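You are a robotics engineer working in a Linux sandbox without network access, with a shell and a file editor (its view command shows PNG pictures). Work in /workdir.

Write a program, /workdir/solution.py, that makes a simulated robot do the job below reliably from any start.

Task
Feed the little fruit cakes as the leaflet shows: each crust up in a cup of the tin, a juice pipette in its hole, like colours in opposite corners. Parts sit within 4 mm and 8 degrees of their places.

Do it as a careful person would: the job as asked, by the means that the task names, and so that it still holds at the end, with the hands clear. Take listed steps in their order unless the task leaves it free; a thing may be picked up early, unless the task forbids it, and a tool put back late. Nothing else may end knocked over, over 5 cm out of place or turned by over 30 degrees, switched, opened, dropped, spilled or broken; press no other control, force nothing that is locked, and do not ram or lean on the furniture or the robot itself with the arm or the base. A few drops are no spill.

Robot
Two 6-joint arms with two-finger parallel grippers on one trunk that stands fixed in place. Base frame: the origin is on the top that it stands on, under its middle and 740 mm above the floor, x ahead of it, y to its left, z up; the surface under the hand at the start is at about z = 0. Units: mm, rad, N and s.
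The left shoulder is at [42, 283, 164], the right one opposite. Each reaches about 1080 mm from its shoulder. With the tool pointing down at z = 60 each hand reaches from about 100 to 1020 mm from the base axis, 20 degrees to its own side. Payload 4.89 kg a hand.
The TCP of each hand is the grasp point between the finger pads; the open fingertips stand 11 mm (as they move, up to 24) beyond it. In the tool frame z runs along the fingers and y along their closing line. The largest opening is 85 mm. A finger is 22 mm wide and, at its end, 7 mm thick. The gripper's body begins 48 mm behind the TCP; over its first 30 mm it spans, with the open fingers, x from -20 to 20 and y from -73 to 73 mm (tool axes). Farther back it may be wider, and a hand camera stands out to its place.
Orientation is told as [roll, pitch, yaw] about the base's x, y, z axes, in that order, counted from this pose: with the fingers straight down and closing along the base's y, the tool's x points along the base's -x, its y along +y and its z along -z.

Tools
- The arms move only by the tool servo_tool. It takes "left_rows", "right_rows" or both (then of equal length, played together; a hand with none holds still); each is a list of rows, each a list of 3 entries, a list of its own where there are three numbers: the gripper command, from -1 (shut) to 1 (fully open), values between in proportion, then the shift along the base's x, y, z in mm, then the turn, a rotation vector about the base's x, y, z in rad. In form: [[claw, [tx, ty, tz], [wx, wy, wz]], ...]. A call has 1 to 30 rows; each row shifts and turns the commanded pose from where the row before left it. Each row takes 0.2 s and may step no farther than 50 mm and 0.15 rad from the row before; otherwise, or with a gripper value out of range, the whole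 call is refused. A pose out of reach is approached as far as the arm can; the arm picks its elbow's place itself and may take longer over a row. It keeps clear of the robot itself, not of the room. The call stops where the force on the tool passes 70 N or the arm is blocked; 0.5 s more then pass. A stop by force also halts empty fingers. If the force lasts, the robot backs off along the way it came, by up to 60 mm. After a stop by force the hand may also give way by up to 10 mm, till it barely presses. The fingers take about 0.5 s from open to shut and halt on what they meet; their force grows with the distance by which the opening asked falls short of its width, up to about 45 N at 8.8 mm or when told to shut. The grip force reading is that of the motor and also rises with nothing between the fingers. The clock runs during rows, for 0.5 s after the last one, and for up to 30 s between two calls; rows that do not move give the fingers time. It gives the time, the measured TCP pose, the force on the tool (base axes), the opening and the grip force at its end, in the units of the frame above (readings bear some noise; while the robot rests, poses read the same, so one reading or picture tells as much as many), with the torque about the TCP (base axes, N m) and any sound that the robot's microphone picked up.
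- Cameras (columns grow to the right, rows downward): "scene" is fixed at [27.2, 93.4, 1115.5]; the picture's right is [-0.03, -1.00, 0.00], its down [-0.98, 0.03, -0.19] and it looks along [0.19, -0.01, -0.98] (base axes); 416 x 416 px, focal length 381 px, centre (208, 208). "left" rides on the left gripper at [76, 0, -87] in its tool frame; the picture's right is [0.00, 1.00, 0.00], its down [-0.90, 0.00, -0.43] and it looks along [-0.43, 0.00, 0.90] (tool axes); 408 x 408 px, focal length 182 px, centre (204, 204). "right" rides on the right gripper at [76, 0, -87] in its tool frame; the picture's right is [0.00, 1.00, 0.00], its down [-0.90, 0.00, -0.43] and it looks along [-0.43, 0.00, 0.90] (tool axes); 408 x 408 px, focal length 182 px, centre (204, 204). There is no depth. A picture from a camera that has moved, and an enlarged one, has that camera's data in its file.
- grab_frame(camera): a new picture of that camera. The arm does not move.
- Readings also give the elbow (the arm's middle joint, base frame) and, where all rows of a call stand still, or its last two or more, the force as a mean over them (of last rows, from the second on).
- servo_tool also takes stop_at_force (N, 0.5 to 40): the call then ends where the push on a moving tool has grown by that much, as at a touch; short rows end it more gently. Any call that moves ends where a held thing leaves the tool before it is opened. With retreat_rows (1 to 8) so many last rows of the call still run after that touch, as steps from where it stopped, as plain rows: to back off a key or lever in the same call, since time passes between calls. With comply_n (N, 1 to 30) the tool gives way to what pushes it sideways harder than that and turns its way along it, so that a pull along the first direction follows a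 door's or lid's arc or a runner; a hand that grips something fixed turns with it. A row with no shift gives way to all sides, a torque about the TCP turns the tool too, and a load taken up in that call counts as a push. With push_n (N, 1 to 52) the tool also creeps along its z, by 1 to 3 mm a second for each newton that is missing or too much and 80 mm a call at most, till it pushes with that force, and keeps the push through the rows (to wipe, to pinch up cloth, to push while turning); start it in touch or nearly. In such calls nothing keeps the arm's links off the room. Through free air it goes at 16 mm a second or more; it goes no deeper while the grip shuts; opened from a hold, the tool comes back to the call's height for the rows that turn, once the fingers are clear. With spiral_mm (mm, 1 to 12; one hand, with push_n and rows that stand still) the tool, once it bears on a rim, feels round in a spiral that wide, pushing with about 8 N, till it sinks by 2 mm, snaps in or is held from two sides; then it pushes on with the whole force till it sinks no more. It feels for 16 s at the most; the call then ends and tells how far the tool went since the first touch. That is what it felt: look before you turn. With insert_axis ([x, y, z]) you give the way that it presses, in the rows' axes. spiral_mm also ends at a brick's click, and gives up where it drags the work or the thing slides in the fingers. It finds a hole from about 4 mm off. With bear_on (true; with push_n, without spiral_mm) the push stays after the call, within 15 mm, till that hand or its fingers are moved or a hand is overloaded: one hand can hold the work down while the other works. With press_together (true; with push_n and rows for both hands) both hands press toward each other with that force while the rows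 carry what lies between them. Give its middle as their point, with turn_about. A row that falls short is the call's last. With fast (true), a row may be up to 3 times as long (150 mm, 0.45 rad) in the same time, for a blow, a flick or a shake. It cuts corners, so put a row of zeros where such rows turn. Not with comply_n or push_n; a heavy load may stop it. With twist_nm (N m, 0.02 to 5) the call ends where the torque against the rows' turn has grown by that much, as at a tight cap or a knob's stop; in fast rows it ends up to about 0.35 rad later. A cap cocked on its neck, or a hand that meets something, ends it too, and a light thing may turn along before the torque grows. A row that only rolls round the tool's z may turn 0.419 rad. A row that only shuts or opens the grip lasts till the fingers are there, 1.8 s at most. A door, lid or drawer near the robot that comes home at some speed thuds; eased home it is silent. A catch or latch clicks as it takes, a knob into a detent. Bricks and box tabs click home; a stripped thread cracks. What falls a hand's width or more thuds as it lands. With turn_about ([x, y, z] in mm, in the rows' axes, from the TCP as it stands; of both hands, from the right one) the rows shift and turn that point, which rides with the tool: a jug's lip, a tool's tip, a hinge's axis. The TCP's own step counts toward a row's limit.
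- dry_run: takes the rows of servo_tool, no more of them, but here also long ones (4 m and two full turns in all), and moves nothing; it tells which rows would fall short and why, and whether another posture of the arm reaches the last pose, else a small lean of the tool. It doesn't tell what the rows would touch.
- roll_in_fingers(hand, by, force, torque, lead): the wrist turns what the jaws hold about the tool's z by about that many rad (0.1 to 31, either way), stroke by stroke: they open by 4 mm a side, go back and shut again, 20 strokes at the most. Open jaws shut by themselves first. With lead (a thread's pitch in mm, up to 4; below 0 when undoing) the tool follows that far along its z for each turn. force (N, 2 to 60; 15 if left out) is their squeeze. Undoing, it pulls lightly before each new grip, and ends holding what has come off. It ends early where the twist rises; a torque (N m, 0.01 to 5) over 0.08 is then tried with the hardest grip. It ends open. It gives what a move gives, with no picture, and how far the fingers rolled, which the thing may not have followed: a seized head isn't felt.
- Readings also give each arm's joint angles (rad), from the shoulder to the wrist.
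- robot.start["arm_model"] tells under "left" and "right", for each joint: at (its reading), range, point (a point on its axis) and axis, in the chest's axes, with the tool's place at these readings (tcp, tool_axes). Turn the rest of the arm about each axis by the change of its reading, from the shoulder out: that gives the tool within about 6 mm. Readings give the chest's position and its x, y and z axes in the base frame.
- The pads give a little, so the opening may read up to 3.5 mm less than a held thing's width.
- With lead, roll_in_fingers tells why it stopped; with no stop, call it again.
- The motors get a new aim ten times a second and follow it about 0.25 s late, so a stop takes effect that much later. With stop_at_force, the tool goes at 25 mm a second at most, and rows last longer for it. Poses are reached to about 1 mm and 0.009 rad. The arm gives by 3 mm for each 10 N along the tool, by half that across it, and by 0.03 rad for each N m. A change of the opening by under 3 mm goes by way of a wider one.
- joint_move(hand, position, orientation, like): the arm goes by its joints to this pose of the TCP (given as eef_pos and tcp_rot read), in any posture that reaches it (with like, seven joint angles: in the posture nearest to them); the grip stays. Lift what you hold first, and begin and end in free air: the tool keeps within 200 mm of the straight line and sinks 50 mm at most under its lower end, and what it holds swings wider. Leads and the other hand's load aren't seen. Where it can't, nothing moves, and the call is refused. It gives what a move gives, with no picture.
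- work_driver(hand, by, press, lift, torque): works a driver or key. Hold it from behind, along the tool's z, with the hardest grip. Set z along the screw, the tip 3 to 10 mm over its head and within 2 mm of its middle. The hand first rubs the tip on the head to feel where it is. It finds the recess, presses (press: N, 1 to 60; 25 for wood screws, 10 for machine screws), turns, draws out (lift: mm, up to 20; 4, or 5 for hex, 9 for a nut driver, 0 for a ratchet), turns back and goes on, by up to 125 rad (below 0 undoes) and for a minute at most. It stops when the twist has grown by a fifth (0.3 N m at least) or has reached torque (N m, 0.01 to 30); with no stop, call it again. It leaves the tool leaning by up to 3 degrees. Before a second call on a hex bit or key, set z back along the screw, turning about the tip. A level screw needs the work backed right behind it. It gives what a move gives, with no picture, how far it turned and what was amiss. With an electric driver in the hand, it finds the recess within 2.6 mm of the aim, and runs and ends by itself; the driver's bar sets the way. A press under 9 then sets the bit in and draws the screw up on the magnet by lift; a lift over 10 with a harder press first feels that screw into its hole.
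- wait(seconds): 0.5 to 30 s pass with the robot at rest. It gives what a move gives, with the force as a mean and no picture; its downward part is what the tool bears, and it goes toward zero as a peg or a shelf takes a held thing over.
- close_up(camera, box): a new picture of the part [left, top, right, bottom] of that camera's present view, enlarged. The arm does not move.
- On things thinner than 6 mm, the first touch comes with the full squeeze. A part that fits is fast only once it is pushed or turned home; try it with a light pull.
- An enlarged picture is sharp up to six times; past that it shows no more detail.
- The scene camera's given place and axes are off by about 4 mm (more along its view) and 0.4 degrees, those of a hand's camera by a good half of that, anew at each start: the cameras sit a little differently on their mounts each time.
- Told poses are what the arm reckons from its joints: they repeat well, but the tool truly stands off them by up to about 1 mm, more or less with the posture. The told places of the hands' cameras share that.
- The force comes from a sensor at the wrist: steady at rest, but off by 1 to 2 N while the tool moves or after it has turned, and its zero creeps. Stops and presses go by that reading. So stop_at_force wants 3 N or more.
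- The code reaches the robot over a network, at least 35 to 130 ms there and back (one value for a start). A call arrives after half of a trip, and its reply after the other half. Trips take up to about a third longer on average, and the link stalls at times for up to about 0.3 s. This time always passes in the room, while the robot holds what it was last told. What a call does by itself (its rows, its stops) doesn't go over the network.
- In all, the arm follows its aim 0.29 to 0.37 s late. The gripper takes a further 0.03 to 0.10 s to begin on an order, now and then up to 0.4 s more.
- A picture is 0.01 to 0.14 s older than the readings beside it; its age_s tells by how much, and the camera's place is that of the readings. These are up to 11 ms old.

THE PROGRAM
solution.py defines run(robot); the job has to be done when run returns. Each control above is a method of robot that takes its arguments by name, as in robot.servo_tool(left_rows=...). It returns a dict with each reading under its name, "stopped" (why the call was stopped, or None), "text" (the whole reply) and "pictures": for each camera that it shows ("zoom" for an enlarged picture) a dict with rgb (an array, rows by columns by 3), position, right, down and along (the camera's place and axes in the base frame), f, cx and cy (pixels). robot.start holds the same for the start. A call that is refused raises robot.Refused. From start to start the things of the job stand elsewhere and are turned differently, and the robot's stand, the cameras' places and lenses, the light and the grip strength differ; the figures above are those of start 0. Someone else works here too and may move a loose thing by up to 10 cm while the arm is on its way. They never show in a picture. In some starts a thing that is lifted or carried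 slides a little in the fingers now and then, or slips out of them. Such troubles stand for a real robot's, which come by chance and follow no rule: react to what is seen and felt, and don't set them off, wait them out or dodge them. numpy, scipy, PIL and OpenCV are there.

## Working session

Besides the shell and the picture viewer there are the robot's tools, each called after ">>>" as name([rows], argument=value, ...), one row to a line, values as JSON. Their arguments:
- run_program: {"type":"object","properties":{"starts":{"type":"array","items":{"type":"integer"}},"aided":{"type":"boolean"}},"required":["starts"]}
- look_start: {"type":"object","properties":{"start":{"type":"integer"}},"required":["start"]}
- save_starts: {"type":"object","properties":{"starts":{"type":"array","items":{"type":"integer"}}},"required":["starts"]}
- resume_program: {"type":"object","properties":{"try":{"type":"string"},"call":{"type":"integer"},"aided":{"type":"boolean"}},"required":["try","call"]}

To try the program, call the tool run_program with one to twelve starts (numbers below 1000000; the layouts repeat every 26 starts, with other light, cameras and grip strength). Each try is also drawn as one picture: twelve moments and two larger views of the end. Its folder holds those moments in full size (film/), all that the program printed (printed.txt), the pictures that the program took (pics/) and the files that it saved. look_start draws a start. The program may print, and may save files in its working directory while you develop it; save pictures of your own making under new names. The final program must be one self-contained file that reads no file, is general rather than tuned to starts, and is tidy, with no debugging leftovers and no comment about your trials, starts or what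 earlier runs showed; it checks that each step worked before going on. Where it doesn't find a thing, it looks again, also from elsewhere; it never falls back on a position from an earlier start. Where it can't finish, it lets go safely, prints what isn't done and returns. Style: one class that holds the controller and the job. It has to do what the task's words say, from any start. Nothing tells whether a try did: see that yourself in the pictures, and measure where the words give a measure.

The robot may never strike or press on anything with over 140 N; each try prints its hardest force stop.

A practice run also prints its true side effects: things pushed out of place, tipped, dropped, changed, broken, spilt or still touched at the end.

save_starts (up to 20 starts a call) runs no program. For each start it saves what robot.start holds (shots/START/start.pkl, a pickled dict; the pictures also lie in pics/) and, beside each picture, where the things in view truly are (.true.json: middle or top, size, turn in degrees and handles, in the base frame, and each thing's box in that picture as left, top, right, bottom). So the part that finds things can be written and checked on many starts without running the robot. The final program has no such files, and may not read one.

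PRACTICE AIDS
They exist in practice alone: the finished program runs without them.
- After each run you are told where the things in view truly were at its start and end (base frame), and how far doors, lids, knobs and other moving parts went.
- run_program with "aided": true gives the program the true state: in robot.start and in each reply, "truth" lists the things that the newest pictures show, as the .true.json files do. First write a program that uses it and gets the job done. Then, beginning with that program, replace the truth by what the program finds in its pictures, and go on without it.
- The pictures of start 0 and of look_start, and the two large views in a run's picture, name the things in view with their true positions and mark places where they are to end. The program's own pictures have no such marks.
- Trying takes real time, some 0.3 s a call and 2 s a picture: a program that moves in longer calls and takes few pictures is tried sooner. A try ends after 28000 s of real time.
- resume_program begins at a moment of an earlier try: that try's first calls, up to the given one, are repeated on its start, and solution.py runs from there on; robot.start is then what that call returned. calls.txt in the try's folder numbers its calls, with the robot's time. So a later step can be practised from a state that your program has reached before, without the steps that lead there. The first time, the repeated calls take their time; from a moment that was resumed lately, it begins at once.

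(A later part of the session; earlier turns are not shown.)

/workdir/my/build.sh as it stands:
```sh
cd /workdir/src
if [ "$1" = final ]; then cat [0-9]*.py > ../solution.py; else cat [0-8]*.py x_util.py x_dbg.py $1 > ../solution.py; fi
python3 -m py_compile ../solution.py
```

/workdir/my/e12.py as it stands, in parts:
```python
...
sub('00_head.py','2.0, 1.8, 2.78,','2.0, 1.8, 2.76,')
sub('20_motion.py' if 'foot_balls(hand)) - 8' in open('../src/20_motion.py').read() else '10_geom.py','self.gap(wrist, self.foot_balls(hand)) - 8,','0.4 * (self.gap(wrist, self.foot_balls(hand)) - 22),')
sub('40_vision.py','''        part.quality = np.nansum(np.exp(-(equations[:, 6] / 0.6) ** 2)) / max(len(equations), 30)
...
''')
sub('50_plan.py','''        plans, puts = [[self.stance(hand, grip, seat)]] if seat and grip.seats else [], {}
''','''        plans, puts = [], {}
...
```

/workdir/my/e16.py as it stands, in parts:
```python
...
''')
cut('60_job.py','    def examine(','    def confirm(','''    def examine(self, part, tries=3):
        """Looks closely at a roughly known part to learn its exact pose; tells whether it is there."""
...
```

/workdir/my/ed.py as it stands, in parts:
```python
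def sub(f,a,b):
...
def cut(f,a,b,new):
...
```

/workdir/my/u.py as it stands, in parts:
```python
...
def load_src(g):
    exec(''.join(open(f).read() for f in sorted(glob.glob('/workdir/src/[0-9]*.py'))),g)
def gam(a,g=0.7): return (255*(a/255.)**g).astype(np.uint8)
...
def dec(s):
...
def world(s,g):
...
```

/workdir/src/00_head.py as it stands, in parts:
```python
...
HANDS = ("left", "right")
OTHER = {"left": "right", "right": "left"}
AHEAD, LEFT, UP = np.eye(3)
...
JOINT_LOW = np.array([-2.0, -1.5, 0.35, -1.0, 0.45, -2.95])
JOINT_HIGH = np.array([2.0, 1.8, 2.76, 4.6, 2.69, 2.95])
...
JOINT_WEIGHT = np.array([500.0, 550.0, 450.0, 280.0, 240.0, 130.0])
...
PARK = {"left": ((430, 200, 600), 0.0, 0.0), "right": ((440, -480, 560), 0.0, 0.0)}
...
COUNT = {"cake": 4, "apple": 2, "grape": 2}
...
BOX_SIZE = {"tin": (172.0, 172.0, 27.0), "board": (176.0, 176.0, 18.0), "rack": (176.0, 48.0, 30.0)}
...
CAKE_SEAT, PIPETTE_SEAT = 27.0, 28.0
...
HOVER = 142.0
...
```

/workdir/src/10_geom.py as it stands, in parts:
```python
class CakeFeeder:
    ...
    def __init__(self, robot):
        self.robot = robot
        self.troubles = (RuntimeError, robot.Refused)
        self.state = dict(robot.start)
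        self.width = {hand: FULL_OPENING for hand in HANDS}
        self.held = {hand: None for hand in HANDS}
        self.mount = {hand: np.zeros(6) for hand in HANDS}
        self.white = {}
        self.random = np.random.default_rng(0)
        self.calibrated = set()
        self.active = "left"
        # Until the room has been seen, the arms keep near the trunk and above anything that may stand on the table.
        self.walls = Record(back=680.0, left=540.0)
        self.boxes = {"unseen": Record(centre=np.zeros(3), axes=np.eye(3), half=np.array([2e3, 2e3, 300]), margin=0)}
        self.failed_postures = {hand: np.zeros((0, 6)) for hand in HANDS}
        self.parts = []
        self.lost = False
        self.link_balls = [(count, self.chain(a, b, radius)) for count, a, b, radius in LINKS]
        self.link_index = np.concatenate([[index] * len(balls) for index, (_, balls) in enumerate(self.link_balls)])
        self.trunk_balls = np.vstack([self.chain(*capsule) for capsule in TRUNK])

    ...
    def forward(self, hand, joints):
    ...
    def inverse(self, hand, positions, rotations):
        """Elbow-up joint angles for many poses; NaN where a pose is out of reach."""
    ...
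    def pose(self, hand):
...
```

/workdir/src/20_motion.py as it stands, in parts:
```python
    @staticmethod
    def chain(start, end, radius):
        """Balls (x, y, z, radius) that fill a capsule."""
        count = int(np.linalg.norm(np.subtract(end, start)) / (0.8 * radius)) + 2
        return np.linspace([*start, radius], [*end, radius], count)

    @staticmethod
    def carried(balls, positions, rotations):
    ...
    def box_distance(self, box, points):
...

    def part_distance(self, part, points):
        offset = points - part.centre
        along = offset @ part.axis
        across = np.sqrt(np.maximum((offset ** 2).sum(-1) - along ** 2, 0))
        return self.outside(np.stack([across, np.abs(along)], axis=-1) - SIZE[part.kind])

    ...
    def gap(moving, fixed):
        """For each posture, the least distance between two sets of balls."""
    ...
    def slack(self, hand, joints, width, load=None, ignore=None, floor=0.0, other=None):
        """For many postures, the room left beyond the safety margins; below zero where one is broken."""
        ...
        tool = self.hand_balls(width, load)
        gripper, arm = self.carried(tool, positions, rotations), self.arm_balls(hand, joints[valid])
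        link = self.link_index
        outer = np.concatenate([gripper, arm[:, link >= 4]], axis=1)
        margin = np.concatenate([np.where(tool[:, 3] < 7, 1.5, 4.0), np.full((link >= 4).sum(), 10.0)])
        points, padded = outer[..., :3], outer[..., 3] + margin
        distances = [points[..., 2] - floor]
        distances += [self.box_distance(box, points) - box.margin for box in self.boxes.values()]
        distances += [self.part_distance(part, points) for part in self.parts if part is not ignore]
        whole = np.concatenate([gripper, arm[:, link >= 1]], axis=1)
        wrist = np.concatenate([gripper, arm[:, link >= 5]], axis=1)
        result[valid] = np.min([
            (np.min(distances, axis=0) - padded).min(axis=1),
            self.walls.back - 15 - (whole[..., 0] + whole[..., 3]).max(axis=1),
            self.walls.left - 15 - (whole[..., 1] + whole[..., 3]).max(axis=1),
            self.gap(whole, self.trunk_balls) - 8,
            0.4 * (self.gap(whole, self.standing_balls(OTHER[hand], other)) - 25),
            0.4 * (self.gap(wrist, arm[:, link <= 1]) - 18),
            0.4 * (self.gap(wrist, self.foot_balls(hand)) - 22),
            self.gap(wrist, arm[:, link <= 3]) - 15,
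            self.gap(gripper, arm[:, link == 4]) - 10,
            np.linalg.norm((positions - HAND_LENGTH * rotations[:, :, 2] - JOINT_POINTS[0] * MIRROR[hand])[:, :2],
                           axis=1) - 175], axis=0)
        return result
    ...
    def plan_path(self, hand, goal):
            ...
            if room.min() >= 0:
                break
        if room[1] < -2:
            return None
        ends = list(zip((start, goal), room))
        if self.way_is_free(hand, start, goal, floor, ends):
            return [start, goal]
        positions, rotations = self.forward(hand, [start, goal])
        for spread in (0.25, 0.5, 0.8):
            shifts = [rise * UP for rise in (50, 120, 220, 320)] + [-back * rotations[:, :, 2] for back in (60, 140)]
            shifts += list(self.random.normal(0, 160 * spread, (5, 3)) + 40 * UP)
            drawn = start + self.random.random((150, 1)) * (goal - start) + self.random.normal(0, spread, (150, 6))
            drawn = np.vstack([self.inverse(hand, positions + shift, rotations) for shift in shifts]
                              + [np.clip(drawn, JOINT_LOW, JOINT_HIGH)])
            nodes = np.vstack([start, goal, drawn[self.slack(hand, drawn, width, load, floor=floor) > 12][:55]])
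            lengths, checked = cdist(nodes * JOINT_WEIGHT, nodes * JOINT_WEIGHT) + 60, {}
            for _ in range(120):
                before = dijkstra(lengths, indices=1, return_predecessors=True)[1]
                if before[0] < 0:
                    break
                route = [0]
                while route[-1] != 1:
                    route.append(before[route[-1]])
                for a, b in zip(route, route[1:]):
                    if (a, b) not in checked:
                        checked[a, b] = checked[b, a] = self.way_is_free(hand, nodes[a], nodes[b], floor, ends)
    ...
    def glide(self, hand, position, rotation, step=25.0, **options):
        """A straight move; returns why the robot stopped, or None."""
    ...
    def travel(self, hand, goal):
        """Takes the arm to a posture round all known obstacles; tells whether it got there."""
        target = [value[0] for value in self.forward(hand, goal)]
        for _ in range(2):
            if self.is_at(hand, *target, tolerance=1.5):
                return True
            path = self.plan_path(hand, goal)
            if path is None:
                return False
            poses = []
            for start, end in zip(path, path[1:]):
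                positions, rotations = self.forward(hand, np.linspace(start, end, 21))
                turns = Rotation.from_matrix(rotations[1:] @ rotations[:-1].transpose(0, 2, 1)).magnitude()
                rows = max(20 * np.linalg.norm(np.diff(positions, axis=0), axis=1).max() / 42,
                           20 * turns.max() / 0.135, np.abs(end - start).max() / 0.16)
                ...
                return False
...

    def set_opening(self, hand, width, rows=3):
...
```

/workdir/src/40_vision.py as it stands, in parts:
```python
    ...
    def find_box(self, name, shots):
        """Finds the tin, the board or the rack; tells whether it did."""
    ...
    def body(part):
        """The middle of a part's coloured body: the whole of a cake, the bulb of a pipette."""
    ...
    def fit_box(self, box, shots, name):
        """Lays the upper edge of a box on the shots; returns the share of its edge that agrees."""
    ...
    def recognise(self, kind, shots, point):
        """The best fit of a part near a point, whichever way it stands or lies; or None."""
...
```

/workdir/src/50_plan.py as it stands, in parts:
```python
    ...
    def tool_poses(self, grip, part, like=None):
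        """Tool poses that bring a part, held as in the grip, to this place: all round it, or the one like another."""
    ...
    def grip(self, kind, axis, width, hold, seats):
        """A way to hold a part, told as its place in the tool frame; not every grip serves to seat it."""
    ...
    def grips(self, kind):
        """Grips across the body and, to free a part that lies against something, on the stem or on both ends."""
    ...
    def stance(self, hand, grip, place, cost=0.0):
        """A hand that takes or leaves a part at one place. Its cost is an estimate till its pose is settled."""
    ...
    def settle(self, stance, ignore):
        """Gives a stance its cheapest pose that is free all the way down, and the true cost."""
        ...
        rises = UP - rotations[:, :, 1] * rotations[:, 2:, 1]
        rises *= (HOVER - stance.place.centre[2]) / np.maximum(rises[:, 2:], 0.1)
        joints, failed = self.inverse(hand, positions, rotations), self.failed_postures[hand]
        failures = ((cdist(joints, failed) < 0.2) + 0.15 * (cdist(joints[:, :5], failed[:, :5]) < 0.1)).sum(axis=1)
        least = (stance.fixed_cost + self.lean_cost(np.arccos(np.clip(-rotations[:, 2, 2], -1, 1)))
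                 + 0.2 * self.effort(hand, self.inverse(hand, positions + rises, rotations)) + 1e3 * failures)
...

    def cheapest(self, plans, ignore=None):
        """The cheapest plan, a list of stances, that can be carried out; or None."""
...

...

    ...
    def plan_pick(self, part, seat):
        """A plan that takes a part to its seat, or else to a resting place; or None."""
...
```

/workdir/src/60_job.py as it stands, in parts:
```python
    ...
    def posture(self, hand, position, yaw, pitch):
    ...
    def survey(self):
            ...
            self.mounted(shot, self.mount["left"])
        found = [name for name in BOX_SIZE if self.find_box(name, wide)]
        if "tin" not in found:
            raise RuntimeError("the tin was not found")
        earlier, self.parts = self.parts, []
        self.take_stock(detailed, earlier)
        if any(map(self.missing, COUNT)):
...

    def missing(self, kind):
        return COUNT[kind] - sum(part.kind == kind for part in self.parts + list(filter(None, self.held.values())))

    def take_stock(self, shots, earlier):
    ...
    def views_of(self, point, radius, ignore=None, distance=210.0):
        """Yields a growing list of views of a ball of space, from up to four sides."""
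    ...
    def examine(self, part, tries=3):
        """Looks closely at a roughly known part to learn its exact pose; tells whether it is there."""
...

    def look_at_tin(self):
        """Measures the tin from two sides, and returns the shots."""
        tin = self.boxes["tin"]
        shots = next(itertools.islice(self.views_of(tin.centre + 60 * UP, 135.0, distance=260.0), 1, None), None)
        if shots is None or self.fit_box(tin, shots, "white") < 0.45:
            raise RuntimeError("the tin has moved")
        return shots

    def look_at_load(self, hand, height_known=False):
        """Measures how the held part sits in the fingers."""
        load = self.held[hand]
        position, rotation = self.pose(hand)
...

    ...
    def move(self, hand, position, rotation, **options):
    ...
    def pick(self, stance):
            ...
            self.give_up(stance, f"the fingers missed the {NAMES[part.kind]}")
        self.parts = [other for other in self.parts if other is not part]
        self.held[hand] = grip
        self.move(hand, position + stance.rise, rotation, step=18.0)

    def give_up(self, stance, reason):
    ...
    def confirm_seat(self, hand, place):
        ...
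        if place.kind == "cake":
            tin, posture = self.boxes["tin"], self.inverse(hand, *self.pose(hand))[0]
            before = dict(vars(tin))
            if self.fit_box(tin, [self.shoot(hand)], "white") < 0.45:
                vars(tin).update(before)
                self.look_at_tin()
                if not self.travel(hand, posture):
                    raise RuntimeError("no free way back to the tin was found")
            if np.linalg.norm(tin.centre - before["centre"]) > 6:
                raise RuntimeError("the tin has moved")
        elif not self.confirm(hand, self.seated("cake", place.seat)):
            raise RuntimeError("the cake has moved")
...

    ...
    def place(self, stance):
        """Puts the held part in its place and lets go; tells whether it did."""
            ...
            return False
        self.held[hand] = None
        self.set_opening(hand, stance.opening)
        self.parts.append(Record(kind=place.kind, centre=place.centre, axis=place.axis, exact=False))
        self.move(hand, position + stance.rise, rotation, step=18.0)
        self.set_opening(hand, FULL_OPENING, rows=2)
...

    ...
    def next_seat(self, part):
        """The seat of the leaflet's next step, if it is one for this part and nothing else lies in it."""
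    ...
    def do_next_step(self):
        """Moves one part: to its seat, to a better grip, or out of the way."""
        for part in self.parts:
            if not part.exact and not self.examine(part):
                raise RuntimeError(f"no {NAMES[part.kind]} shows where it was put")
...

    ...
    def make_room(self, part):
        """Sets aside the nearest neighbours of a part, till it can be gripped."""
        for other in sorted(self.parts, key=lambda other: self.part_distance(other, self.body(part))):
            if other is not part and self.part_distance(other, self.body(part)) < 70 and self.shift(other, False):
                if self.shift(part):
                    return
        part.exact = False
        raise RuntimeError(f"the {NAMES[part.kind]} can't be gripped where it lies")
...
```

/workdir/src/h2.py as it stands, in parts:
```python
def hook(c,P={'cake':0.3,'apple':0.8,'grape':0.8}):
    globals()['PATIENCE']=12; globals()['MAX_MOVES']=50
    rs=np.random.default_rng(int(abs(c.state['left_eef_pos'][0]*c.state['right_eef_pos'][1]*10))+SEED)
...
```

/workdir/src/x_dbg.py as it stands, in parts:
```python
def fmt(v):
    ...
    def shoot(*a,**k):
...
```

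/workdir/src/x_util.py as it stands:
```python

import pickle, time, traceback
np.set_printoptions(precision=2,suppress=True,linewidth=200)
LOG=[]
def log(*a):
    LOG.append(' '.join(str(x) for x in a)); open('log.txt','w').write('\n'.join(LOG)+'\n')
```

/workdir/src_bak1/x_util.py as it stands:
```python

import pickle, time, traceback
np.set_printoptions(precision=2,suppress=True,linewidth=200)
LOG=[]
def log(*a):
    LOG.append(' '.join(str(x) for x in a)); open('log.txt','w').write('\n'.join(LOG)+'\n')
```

```bash
cd /workdir/my; ./lg 020_start31 130 | grep "recognise.*grape"; cat > e17.py <<'EOF'
from ed import *
# tin moved -> forget what is on it
sub('60_job.py','''        found = [name for name in BOX_SIZE if self.find_box(name, wide)]
        if "tin" not in found:
            raise RuntimeError("the tin was not found")
        earlier, self.parts = self.parts, []
''','''        before = self.boxes.get("tin")
        found = [name for name in BOX_SIZE if self.find_box(name, wide)]
        if "tin" not in found:
            raise RuntimeError("the tin was not found")
        if before and self.box_shift(before, self.boxes["tin"]) > 2:
            self.doubt_tin()
        earlier, self.parts = self.parts, []
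''')
sub('60_job.py','''    def missing(''','''    def doubt_tin(self):
        for part in filter(self.on_tin, self.parts):
            part.exact = False

    def missing(''')
sub('10_geom.py','''    def part_distance(''','''    @staticmethod
    def box_shift(before, after):
        """How far a box has moved, at its edge."""
        return np.linalg.norm((after.centre - before.centre)[:, None] + (after.axes - before.axes) * after.half,
                              axis=0).max()

    def part_distance(''')
cut('60_job.py','            tin, posture = self.boxes["tin"]','        elif not self.confirm','''            tin, posture = self.boxes["tin"], self.inverse(hand, *self.pose(hand))[0]
            seen = Record(**vars(tin))
            if self.fit_box(seen, [self.shoot(hand)], "white") > 0.45 and self.box_shift(tin, seen) < 3.5:
                self.boxes["tin"] = seen
            else:
                self.look_at_tin()
                if not self.travel(hand, posture):
                    raise RuntimeError("no free way back to the tin was found")
''')
cut('60_job.py','    def look_at_tin(','    def look_at_load(','''    def look_at_tin(self):
        """Checks from two sides that the tin has stayed in its place; returns the shots."""
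        tin = Record(**vars(self.boxes["tin"]))
        shots = next(itertools.islice(self.views_of(tin.centre + 60 * UP, 135.0, distance=260.0), 1, None), None)
        if shots is None or self.fit_box(tin, shots, "white") < 0.45 or self.box_shift(self.boxes["tin"], tin) > 4:
            self.doubt_tin()
            raise RuntimeError("the tin has moved")
        self.boxes["tin"] = tin
        return shots

''')
# riders and drawing out
sub('60_job.py','''        self.parts = [other for other in self.parts if other is not part]
        self.held[hand] = grip
        self.move(hand, position + stance.rise, rotation, step=18.0)
''','''        taken = [part] + self.riders(part)
        self.parts = [other for other in self.parts if not any(other is gone for gone in taken)]
        self.held[hand], grip.riders = grip, [rider.kind for rider in taken[1:]]
        aside = self.way_out(stance)
        if aside.any():
            self.glide(hand, position + aside, rotation, step=5.0, stop_at_force=8)
        self.move(hand, position + aside + stance.rise, rotation, step=18.0)
''')
sub('60_job.py','''        self.held[hand] = None
        self.set_opening(hand, stance.opening)
        self.parts.append(Record(kind=place.kind, centre=place.centre, axis=place.axis, exact=False))
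''','''        riders, self.held[hand] = self.held[hand].riders, None
        self.set_opening(hand, stance.opening)
        self.parts += [Record(kind=kind, centre=place.centre + height * place.axis, axis=place.axis, exact=False)
                       for kind, height in [(kind, PIPETTE_SEAT) for kind in riders] + [(place.kind, 0.0)]]
''')
sub('60_job.py','''        return COUNT[kind] - sum(part.kind == kind for part in self.parts + list(filter(None, self.held.values())))
''','''        loads = list(filter(None, self.held.values()))
        known = [part.kind for part in self.parts + loads] + [rider for load in loads for rider in load.riders]
        return COUNT[kind] - known.count(kind)
''')
sub('60_job.py','''        for part in self.parts:
            if not part.exact and not self.examine(part):''','''        for part in sorted(self.parts, key=lambda part: part.kind != "cake"):
            if not part.exact and not self.examine(part):''')
sub('50_plan.py','''    def cheapest(''','''    def riders(self, part):
        """The pipettes that stick in a cake."""
        return [other for other in self.parts if part.kind == "cake" != other.kind
                and np.linalg.norm(other.centre - part.centre - PIPETTE_SEAT * part.axis) < 12]

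    def way_out(self, stance):
        """The shortest free shift that draws a gripped pipette out from under the tin's rim or the like."""
        hand, part = stance.hand, stance.place
        if part.kind == "cake" or part.centre[2] > 12:
            return np.zeros(3)
        shifts = np.array([np.zeros(3)] + [[length * np.cos(yaw), length * np.sin(yaw), 2.0] for length
                                           in range(5, 61, 5) for yaw in np.radians(range(0, 360, 20))])
        points = (shifts[:, None] + part.centre + np.outer((-33, 0, 33), part.axis)) * [1, 1, 0] + 25 * UP
        trunk = (np.linalg.norm(points[..., None, :] - self.trunk_balls[:, :3], axis=-1) - self.trunk_balls[:, 3])
        clear = np.minimum(self.box_distance(self.boxes["tin"], points), trunk.min(axis=-1)).min(axis=1) > 3
        for shift in shifts[clear]:
            way = stance.position + np.array([shift / 2, shift, shift + 0.3 * stance.rise, shift + stance.rise])
            if self.slack(hand, self.inverse(hand, way, np.array([stance.rotation] * 4)), stance.grip.width).min() > -1:
                return shift
        return np.zeros(3)

    def cheapest(''')
sub('10_geom.py','''        distances += [self.part_distance(part, points) for part in self.parts if part is not ignore]''','''        distances += [self.part_distance(part, points) for part in self.parts if part is not ignore]''')
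sub('10_geom.py','self.gap(whole, self.trunk_balls) - 8,','self.gap(whole, self.trunk_balls) - 7,')
sub('50_plan.py','''        rises *= (HOVER''','''        extra = np.zeros(len(rises))
        if stance.place is ignore and np.linalg.norm(ignore.centre[:2]) < 130:
            # The trunk's bracket overhangs this place: the hand may also come along its fingers.
            rises, extra = np.vstack([rises, -rotations[:, :, 2]]), np.append(extra, extra + 300)
            positions, rotations = np.tile(positions, (2, 1)), np.tile(rotations, (2, 1, 1))
        rises *= (HOVER''')
sub('50_plan.py','least = (stance.fixed_cost + self','least = (stance.fixed_cost + extra + self')
sub('60_job.py','''        """Sets aside the nearest neighbours of a part, till it can be gripped."""
        for other in sorted(self.parts, key=lambda other: self.part_distance(other, self.body(part))):
            if other is not part and self.part_distance(other, self.body(part)) < 70 and self.shift(other, False):
                if self.shift(part):
                    return
''','''        """Sets aside the nearest neighbours of a part, till it can be gripped."""
        for other in sorted(self.parts, key=lambda other: self.part_distance(other, self.body(part))):
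            near = any(other is known for known in self.parts) and self.part_distance(other, self.body(part)) < 70
            if (self.examine(part) if other is part else near and self.shift(other, False)) and self.shift(part):
                return
''')
# path planning: history, low ways with a load
sub('20_motion.py','for spread in (0.25, 0.5, 0.8):','for spread in (0.25, 0.5, 0.8, 0.5, 0.8):')
sub('20_motion.py','''            drawn = np.vstack([self.inverse(hand, positions + shift, rotations) for shift in shifts]
                              + [np.clip(drawn, JOINT_LOW, JOINT_HIGH)])
            nodes = np.vstack([start, goal, drawn[self.slack(hand, drawn, width, load, floor=floor) > 12][:55]])
            lengths, checked = cdist(nodes * JOINT_WEIGHT, nodes * JOINT_WEIGHT) + 60, {}
''','''            drawn = np.vstack([self.inverse(hand, positions + shift, rotations) for shift in shifts]
                              + self.visited[hand][-8:] * (spread > 0.3) + [np.clip(drawn, JOINT_LOW, JOINT_HIGH)])
            nodes = np.vstack([start, goal, drawn[self.slack(hand, drawn, width, load, floor=floor) > 12][:60]])
            heights = (load is not None) * np.maximum(self.forward(hand, nodes)[0][:, 2] - positions[:, 2].max(), 0)
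            lengths, checked = cdist(nodes * JOINT_WEIGHT, nodes * JOINT_WEIGHT) + 60 + heights + heights[:, None], {}
''')
sub('20_motion.py','''            poses = []
            for start, end in zip(path''','''            self.visited[hand] += path[:-1]
            poses = []
            for start, end in zip(path''')
sub('10_geom.py','''        self.parts = []
''','''        self.visited = {hand: [] for hand in HANDS}
        self.parts = []
''')
EOF
python3 e17.py; sed -i "s/^SEED=0/SEED=1/; s/'cake':0.3/'cake':0.15/; s/PATIENCE'\]=12/PATIENCE']=8/" ../src/h2.py; bash build.sh h2.py; cat > t15.py <<'EOF'
from u import *
import sys,time
load_src(globals()); G=globals(); exec(open('../src/x_dbg.py').read())
for a in sys.argv[1:]:
    run_,n0=a.split(':')
    for run,n,k,pt,sh,t in pickle.load(open('R.pkl','rb')):
        if run!=run_ or n!=int(n0): continue
        c=world(sh[1],G); dec(sh[0]); f=c.recognise(k,sh,pt); c.parts=[p for p in c.parts if p.exact]+[f]; c.calibrated={'left'}
        t0=time.time(); seat=c.next_seat(f); p=c.plan_pick(f,seat); print(a,fmt(f),seat and 'seat',fmt(p),'%.1fs'%(time.time()-t0))
        if p: c.parts.pop(); print('   rise',p[0].rise,c.way_out(p[0]))
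EOF
python3 t15.py 021_start50:281 021_start43:406 021_start30:468
```

```text
#69 recognise [grape [] [ 193. -131.   55.]] -> grape(213.8 -158.5 .7|.12 .21 .97 q0.38) 
#73 recognise [grape [] [ 215.73 -154.93   17.22]] -> grape(194.6 -131.6 36.9|-.04 -.02 1.00 q0.79) 
#77 recognise [grape [] [ 194.02 -131.95   53.92]] -> grape(213.6 -167.4 2.7|.19 .43 .88 q0.57) 
#81 recognise [grape [] [ 193. -131.   55.]] -> grape(194.9 -131.6 37.0|-.04 -.02 1.00 q0.82) 
#85 recognise [grape [] [ 238. -137.   55.]] -> grape(238.2 -136.8 37.0|-.03 -.01 1.00 q0.88) 
021_start50:281 apple(53.6 26.4 7.4|1.00 -0.10 0.00 q0.67) seat None 3.2s
021_start43:406 grape(318.3 40.9 34.4|-0.01 1.00 0.00 q0.85) seat [<l lean0 grip-90[23  0 20] grape(318.3 40.9 34.4|-0.01 1.00 0.00 q0.85) op24 c624> <l lean0 grip-90[23  0 20] grape(320.0 -240.0 7.4|0.50 0.87 0.00) op35 c251> <l lean45 grip-45[ 4  0 32] grape(320.0 -240.0 7.4|0.50 0.87 0.00) op35 c1558>] 4.9sTraceback (most recent call last):
  File "/workdir/my/e17.py", line 20, in <module>
    sub('10_geom.py','''    def part_distance(''','''    @staticmethod
    ~~~^^^^^^^^^^^^^^^^^^^^^^^^^^^^^^^^^^^^^^^^^^^^^^^^^^^^^^^^^^^^^^^
        def box_shift(before, after):
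        ^^^^^^^^^^^^^^^^^^^^^^^^^^^^^
    ...<3 lines>...
    
    
        def part_distance(''')
        ^^^^^^^^^^^^^^^^^^^^^^
  File "/workdir/my/ed.py", line 3, in sub
    f='/workdir/src/'+f; s=open(f).read(); assert s.count(a)==1,(f,a,s.count(a)); open(f,'w').write(s.replace(a,b))
                                                  ^^^^^^^^^^^^^
AssertionError: ('/workdir/src/10_geom.py', '    def part_distance(', 0)
Traceback (most recent call last):
  File "/workdir/my/t15.py", line 10, in <module>
    if p: c.parts.pop(); print('   rise',p[0].rise,c.way_out(p[0]))
                                                   ^^^^^^^^^
AttributeError: 'CakeFeeder' object has no attribute 'way_out'
```

```bash
cd /workdir/my; cat > ed.py <<'EOF'
import glob
def _f(a):
    fs=[f for f in glob.glob('/workdir/src/[0-9]*.py')+['/workdir/src/x_dbg.py'] if a in open(f).read()]
    assert len(fs)==1,(a,fs); return fs[0]
def sub(f,a,b):
    f=_f(a); s=open(f).read(); assert s.count(a)==1,(f,a,s.count(a)); open(f,'w').write(s.replace(a,b))
def cut(f,a,b,new):
    f=_f(a); s=open(f).read(); i=s.index(a); j=s.index(b,i+1) if b else len(s); open(f,'w').write(s[:i]+new+s[j:])
EOF
python3 - <<'EOF'
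s=open('e17.py').read(); i=s.index("sub('10_geom.py','''    def part_distance("); open('e17b.py','w').write('from ed import *\n'+s[i:])
EOF
python3 e17b.py && bash build.sh h2.py && python3 t15.py 021_start50:281 021_start43:406 021_start30:468
```

```text
021_start50:281 apple(53.6 26.4 7.4|1.00 -0.10 0.00 q0.67) seat None 4.3s
021_start43:406 grape(318.3 40.9 34.4|-0.01 1.00 0.00 q0.85) seat [<l lean0 grip-90[23  0 20] grape(318.3 40.9 34.4|-0.01 1.00 0.00 q0.85) op24 c624> <l lean0 grip-90[23  0 20] grape(320.0 -240.0 7.4|0.50 0.87 0.00) op35 c251> <l lean45 grip-45[ 4  0 32] grape(320.0 -240.0 7.4|0.50 0.87 0.00) op35 c1558>] 4.6s
   rise [  0.    0.  107.6] [0. 0. 0.]
021_start30:468 grape(389.1 94.9 6.5|0.80 -0.60 -0.01 q0.89) seat [<l lean0 grip-90[23  0 20] grape(389.1 94.9 6.5|0.80 -0.60 -0.01 q0.89) op35 c450> <l lean0 grip-90[23  0 20] grape(320.0 -240.0 7.4|0.50 0.87 0.00) op35 c208> <l lean45 grip-45[ 4  0 32] grape(320.0 -240.0 7.4|0.50 0.87 0.00) op35 c1529>] 3.3s
   rise [  0.     0.   135.51] [ 6.08 34.47  2.  ]
```

```bash
cd /workdir/my; cat > t16.py <<'EOF'
from u import *
import sys,time,glob
src=''.join(open(f).read() for f in sorted(glob.glob('/workdir/src/[0-9]*.py'))).replace('result[valid] = np.min([','result[valid] = MIN([')
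def MIN(a,axis): globals()['LAST']=np.array(a); return np.min(a,axis)
exec(src); G=globals(); exec(open('../src/x_dbg.py').read())
for run,n,k,pt,sh,t in pickle.load(open('R.pkl','rb')):
    if run!='021_start50' or n!=281: continue
    c=world(sh[1],G); dec(sh[0]); f=c.recognise(k,sh,pt); c.parts=[p for p in c.parts if p.exact]+[f]; out=[]
    for h in HANDS:
      for g in c.grips(k):
        P,R=c.tool_poses(g,f); q=c.inverse(h,P,R); s=c.slack(h,q,g.width+5,ignore=f,other=c.posture(OTHER[h],*PARK[OTHER[h]])); i=s.argmax()
        if s[i]>-9:
            c.slack(h,q[i],g.width+5,ignore=f,other=c.posture(OTHER[h],*PARK[OTHER[h]])); L=LAST[:,0].round(1); st=c.stance(h,g,f); c.settle(st,f); out.append((s[i],h,g.centre,g.axis,L,st.cost))
    for o in sorted(out,key=lambda o:-o[0])[:8]: print(*o[1:])
EOF
python3 t16.py
```

```text
left [ 1.    0.   34.12] [-0.5   0.   -0.87] [  1.3 337.2 210.7   1.7  66.5  92.8 104.3 202.4 164.8 302.4] inf
right [ 1.    0.   34.12] [-0.5   0.   -0.87] [  1.3 341.4 579.8   1.7  59.7 103.8 115.  199.  173.5 307.3] inf
right [ 3.5   0.   35.72] [-0.5   0.   -0.87] [ -0.1 339.3 580.1   4.   60.3 104.2 115.3 199.6 173.3 308.4] inf
left [ 3.5   0.   35.72] [-0.5   0.   -0.87] [ -0.1 335.1 210.9   4.   66.6  93.5 104.6 203.2 164.6 303.9] inf
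right [ 7.44  0.   32.7 ] [-0.71  0.   -0.71] [ -0.1 383.1 578.4   1.2  53.4  90.4 107.5 180.1 167.1 293. ] inf
right [-7.44  0.   32.7 ] [ 0.71  0.   -0.71] [ -0.1 383.1 578.4   1.2  55.   90.4 107.5 180.1 167.1 293. ] inf
left [-7.44  0.   32.7 ] [ 0.71  0.   -0.71] [ -0.1 382.3 208.2   1.2  63.6  90.  102.9 178.5 159.9 280.7] inf
left [ 7.44  0.   32.7 ] [-0.71  0.   -0.71] [ -0.1 382.3 208.2   1.2  63.6  89.6 102.9 178.5 159.9 280.7] inf
```

```bash
cd /workdir && ls && wc -l src/*.py && cat my/build.sh && cat src/00_head.py
```

```text
__pycache__
my
pics
runs
shots
solution.py
src
src_bak1
start0
   100 src/00_head.py
   110 src/10_geom.py
   211 src/20_motion.py
   131 src/30_camera.py
    46 src/35_calib.py
   300 src/40_vision.py
   181 src/50_plan.py
   434 src/60_job.py
     4 src/90_run.py
    19 src/h1.py
    24 src/h2.py
    55 src/x1.py
    40 src/x2.py
    42 src/x3.py
    43 src/x4.py
    64 src/x_dbg.py
     6 src/x_util.py
  1810 total
cd /workdir/src
if [ "$1" = final ]; then cat [0-9]*.py > ../solution.py; else cat [0-8]*.py x_util.py x_dbg.py $1 > ../solution.py; fi
python3 -m py_compile ../solution.py
"""Feed the little fruit cakes: four cakes crust up in the tin, a juice pipette in each.

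Lengths are in mm and angles in rad. A pose is a pair (position, rotation matrix) in the base frame.
"""
import itertools
from contextlib import suppress
from types import SimpleNamespace as Record

import cv2
import numpy as np
from scipy import ndimage
from scipy.optimize import least_squares
from scipy.sparse.csgraph import dijkstra
from scipy.spatial.distance import cdist
from scipy.spatial.transform import Rotation

HANDS = ("left", "right")
OTHER = {"left": "right", "right": "left"}
AHEAD, LEFT, UP = np.eye(3)
DOWN = np.diag([-1.0, 1.0, -1.0])

# The left arm with all joints at zero; the right arm is its mirror image.
MIRROR = {"left": np.array([1.0, 1.0, 1.0]), "right": np.array([1.0, -1.0, 1.0])}
JOINT_POINTS = np.array([[60, 420, 164], [60, 282, 164], [60, 413, 589],
                         [60, 413, 981], [60, 286, 981], [160, 186, 981]], float)
JOINT_AXES = np.array([[0, 0, -1], [0, 1, 0], [0, 1, 0], [0, -1, 0], [1, 0, 0], [0, 1, 0]], float)
JOINT_LOW = np.array([-2.0, -1.5, 0.35, -1.0, 0.45, -2.95])
JOINT_HIGH = np.array([2.0, 1.8, 2.76, 4.6, 2.69, 2.95])
ZERO_TCP = np.array([160.0, 44.0, 981.0])
ZERO_TOOL = np.array([[-1.0, 0, 0], [0, 0, -1], [0, -1, 0]])
UPPER_ARM, FOREARM, WRIST_SIDE, WRIST_LINK, HAND_LENGTH = 425.0, 392.0, 134.0, 100.0, 242.0
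# Capsules round the links: joints before the link, both ends, radius.
LINKS = [(1, (60, 420, 100), (60, 420, 195), 62), (2, (60, 360, 164), (60, 250, 164), 63),
         (2, (60, 282, 164), (60, 282, 589), 50), (2, (60, 250, 589), (60, 400, 589), 63),
         (3, (60, 413, 589), (60, 413, 981), 42), (3, (60, 440, 981), (60, 286, 981), 44),
         (4, (32, 286, 981), (160, 286, 981), 44), (5, (160, 314, 981), (160, 170, 981), 43)]
TRUNK = [((-5, 0, 100), (-195, 0, 840), 24), ((-190, -90, 850), (-190, 90, 850), 100), ((0, 0, 10), (0, 0, 45), 50),
         ((-100, 12, 88), (68, 12, 88), 15), ((-100, -12, 88), (68, -12, 88), 15)]
FULL_OPENING = 85.0
JOINT_WEIGHT = np.array([500.0, 550.0, 450.0, 280.0, 240.0, 130.0])
TRAVEL_FLOOR = 95.0
SIZE = {"cake": (27.5, 25.0), "apple": (7.5, 33.0), "grape": (7.5, 33.0)}
CAMERA_PLACE = np.array([76.0, 0.0, -87.0])
CAMERA_AXES = np.array([[0.0, -0.9025, -0.4307], [1.0, 0.0, 0.0], [0.0, -0.4307, 0.9025]])
# Tool positions with yaw and pitch: for resting, for looking over the table, and for calibrating a camera.
PARK = {"left": ((430, 200, 600), 0.0, 0.0), "right": ((440, -480, 560), 0.0, 0.0)}
SURVEY_HEIGHT = 430.0
SURVEY = {"left": [((430, 300), 0.0, 0.0), ((420, 470), -1.57, 0.1), ((340, 30), -1.57, 0.0), ((330, -230), -0.3, 0.0),
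                   ((330, 0), 0.3, 0.1), ((250, 60), 1.57, -0.2), ((380, 300), 1.57, 0.0)],
          "right": [((380, -300), -1.57, 0.0), ((250, -60), -1.57, -0.2), ((340, -100), 1.57, 0.0),
                    ((430, -400), 0.0, 0.0), ((420, -600), 1.57, 0.1), ((380, -800), -1.57, 0.0),
                    ((380, -950), 0.0, 0.0)]}
CALIBRATION = [((330, -90, 330), 1.4, 0.0), ((320, -180, 180), 1.4, 0.0), ((320, -180, 180), -0.1, 0.0),
               ((320, -180, 180), -1.6, 0.0), ((380, -230, 310), -0.6, 0.2)]
# Convex pieces of each part: colour, and rings (height along the part's axis from its middle, radius).
CAKE = [(-25.0, 23.0), (-23.5, 24.55), (18.0, 27.6), (22.9, 17.0), (25.2, 5.0)]
BULB = [(0.0, 2.2), (6.0, 7.4), (25.6, 7.4), (28.4, 6.85), (30.8, 5.25), (32.45, 2.8), (33.0, 0.1)]
STEM_TIP = [(-33.0, 1.0), (-30.0, 2.0)]
BODY = {"cake": CAKE, "apple": BULB, "grape": BULB}
NAMES = {"cake": "cake", "apple": "apple pipette", "grape": "grape pipette"}
COUNT = {"cake": 4, "apple": 2, "grape": 2}
BODY_HEIGHT = {"cake": 0.0, "apple": 17.0, "grape": 17.0}
BOX_SIZE = {"tin": (172.0, 172.0, 27.0), "board": (176.0, 176.0, 18.0), "rack": (176.0, 48.0, 30.0)}
TABLE_CORNER = (-50.0, -1100.0)
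CUP_OFFSET = 42.0
LEAFLET_WIDTH, LEAFLET_HEIGHT, LEAFLET_SLOPE = 420.0, 297.0, np.radians(63)
FINE_REACH = 1.5
# Soft limits (none, full, full, none) of hue in degrees, saturation and brightness relative to white paper.
COLOURS = {"cake": ((-2, 6, 22, 26), (0.3, 0.55, 2, 3), None),
           "apple": ((20, 24, 42, 48), (0.58, 0.74, 2, 3), (0.3, 0.5, 8, 9)),
           "grape": ((-50, -38, -2, 8), (0.22, 0.42, 2, 3), (0.04, 0.1, 8, 9)),
           "grape with sheen": ((-50, -38, 19, 25), (0.22, 0.42, 2, 3), (0.04, 0.1, 8, 9)),
           "wood": ((20, 26, 42, 50), (0.2, 0.33, 2, 3), (0.3, 0.55, 8, 9)),
           "white": (None, (-2, -1, 0.17, 0.28), (0.58, 0.85, 8, 9)),
           "pale": (None, (-2, -1, 0.25, 0.62), None),
           "light": (None, (-2, -1, 0.62, 0.72), (0.5, 0.75, 8, 9)),
           "table": (None, (-2, -1, 0.2, 0.3), (-2, -1, 0.55, 0.8))}
GOOD_FIT = {"cake": 0.55, "apple": 0.45, "grape": 0.4}
SURE_FIT = 0.72
GOOD_HOLD = {"cake": 0.5, "apple": 0.72, "grape": 0.72}
CAKE_SEAT, PIPETTE_SEAT = 27.0, 28.0
LYING_HEIGHT = {"cake": 26.3, "apple": 7.4, "grape": 7.4}
STEM_DEPTH = 29.0
HOVER = 142.0
MAX_LEAN, MAX_ROLL = np.radians(62), 0.72
# Ways to hold a part across its diameter: height of the contact on the part's axis, its place across the pad and
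# behind the pad's tip, and a cost.
BULB_HOLDS = [(17, 0, 13, 0), (19, 0, 5, 150), (19, 6, 5, 200), (19, -6, 5, 200), (16, 7, 4, 250), (16, -7, 4, 250)]
HOLDS = {"cake": [(15, 0, 10, 0), (2, 0, 13, 0), (15, 5, 7, 80), (15, -5, 7, 80), (2, 5, 6, 150), (2, -5, 6, 150),
                  (-10, 0, 10, 150)], "apple": BULB_HOLDS, "grape": BULB_HOLDS}
SQUEEZE, END_SQUEEZE = 7.5, 5.0
# Play between the open fingers and the part, and its cost.
PLAYS = [(20.0, 0), (9.0, 150), (5.0, 500)]
REGRASP_COST = 900.0
FAR_LEFT, FAR_RIGHT, NEAR_LEFT, NEAR_RIGHT = (1, 1), (1, -1), (-1, 1), (-1, -1)
CUP_NAMES = {FAR_LEFT: "far left", FAR_RIGHT: "far right", NEAR_LEFT: "near left", NEAR_RIGHT: "near right"}
STEPS = [("cake", FAR_RIGHT), ("cake", FAR_LEFT), ("cake", NEAR_RIGHT), ("cake", NEAR_LEFT),
         ("apple", NEAR_LEFT), ("apple", FAR_RIGHT), ("grape", FAR_LEFT), ("grape", NEAR_RIGHT)]
SEAT_DISTANCE, SEAT_ANGLE = 3.5, np.radians(7)
MAX_MOVES, MAX_TROUBLES = 60, 20
```

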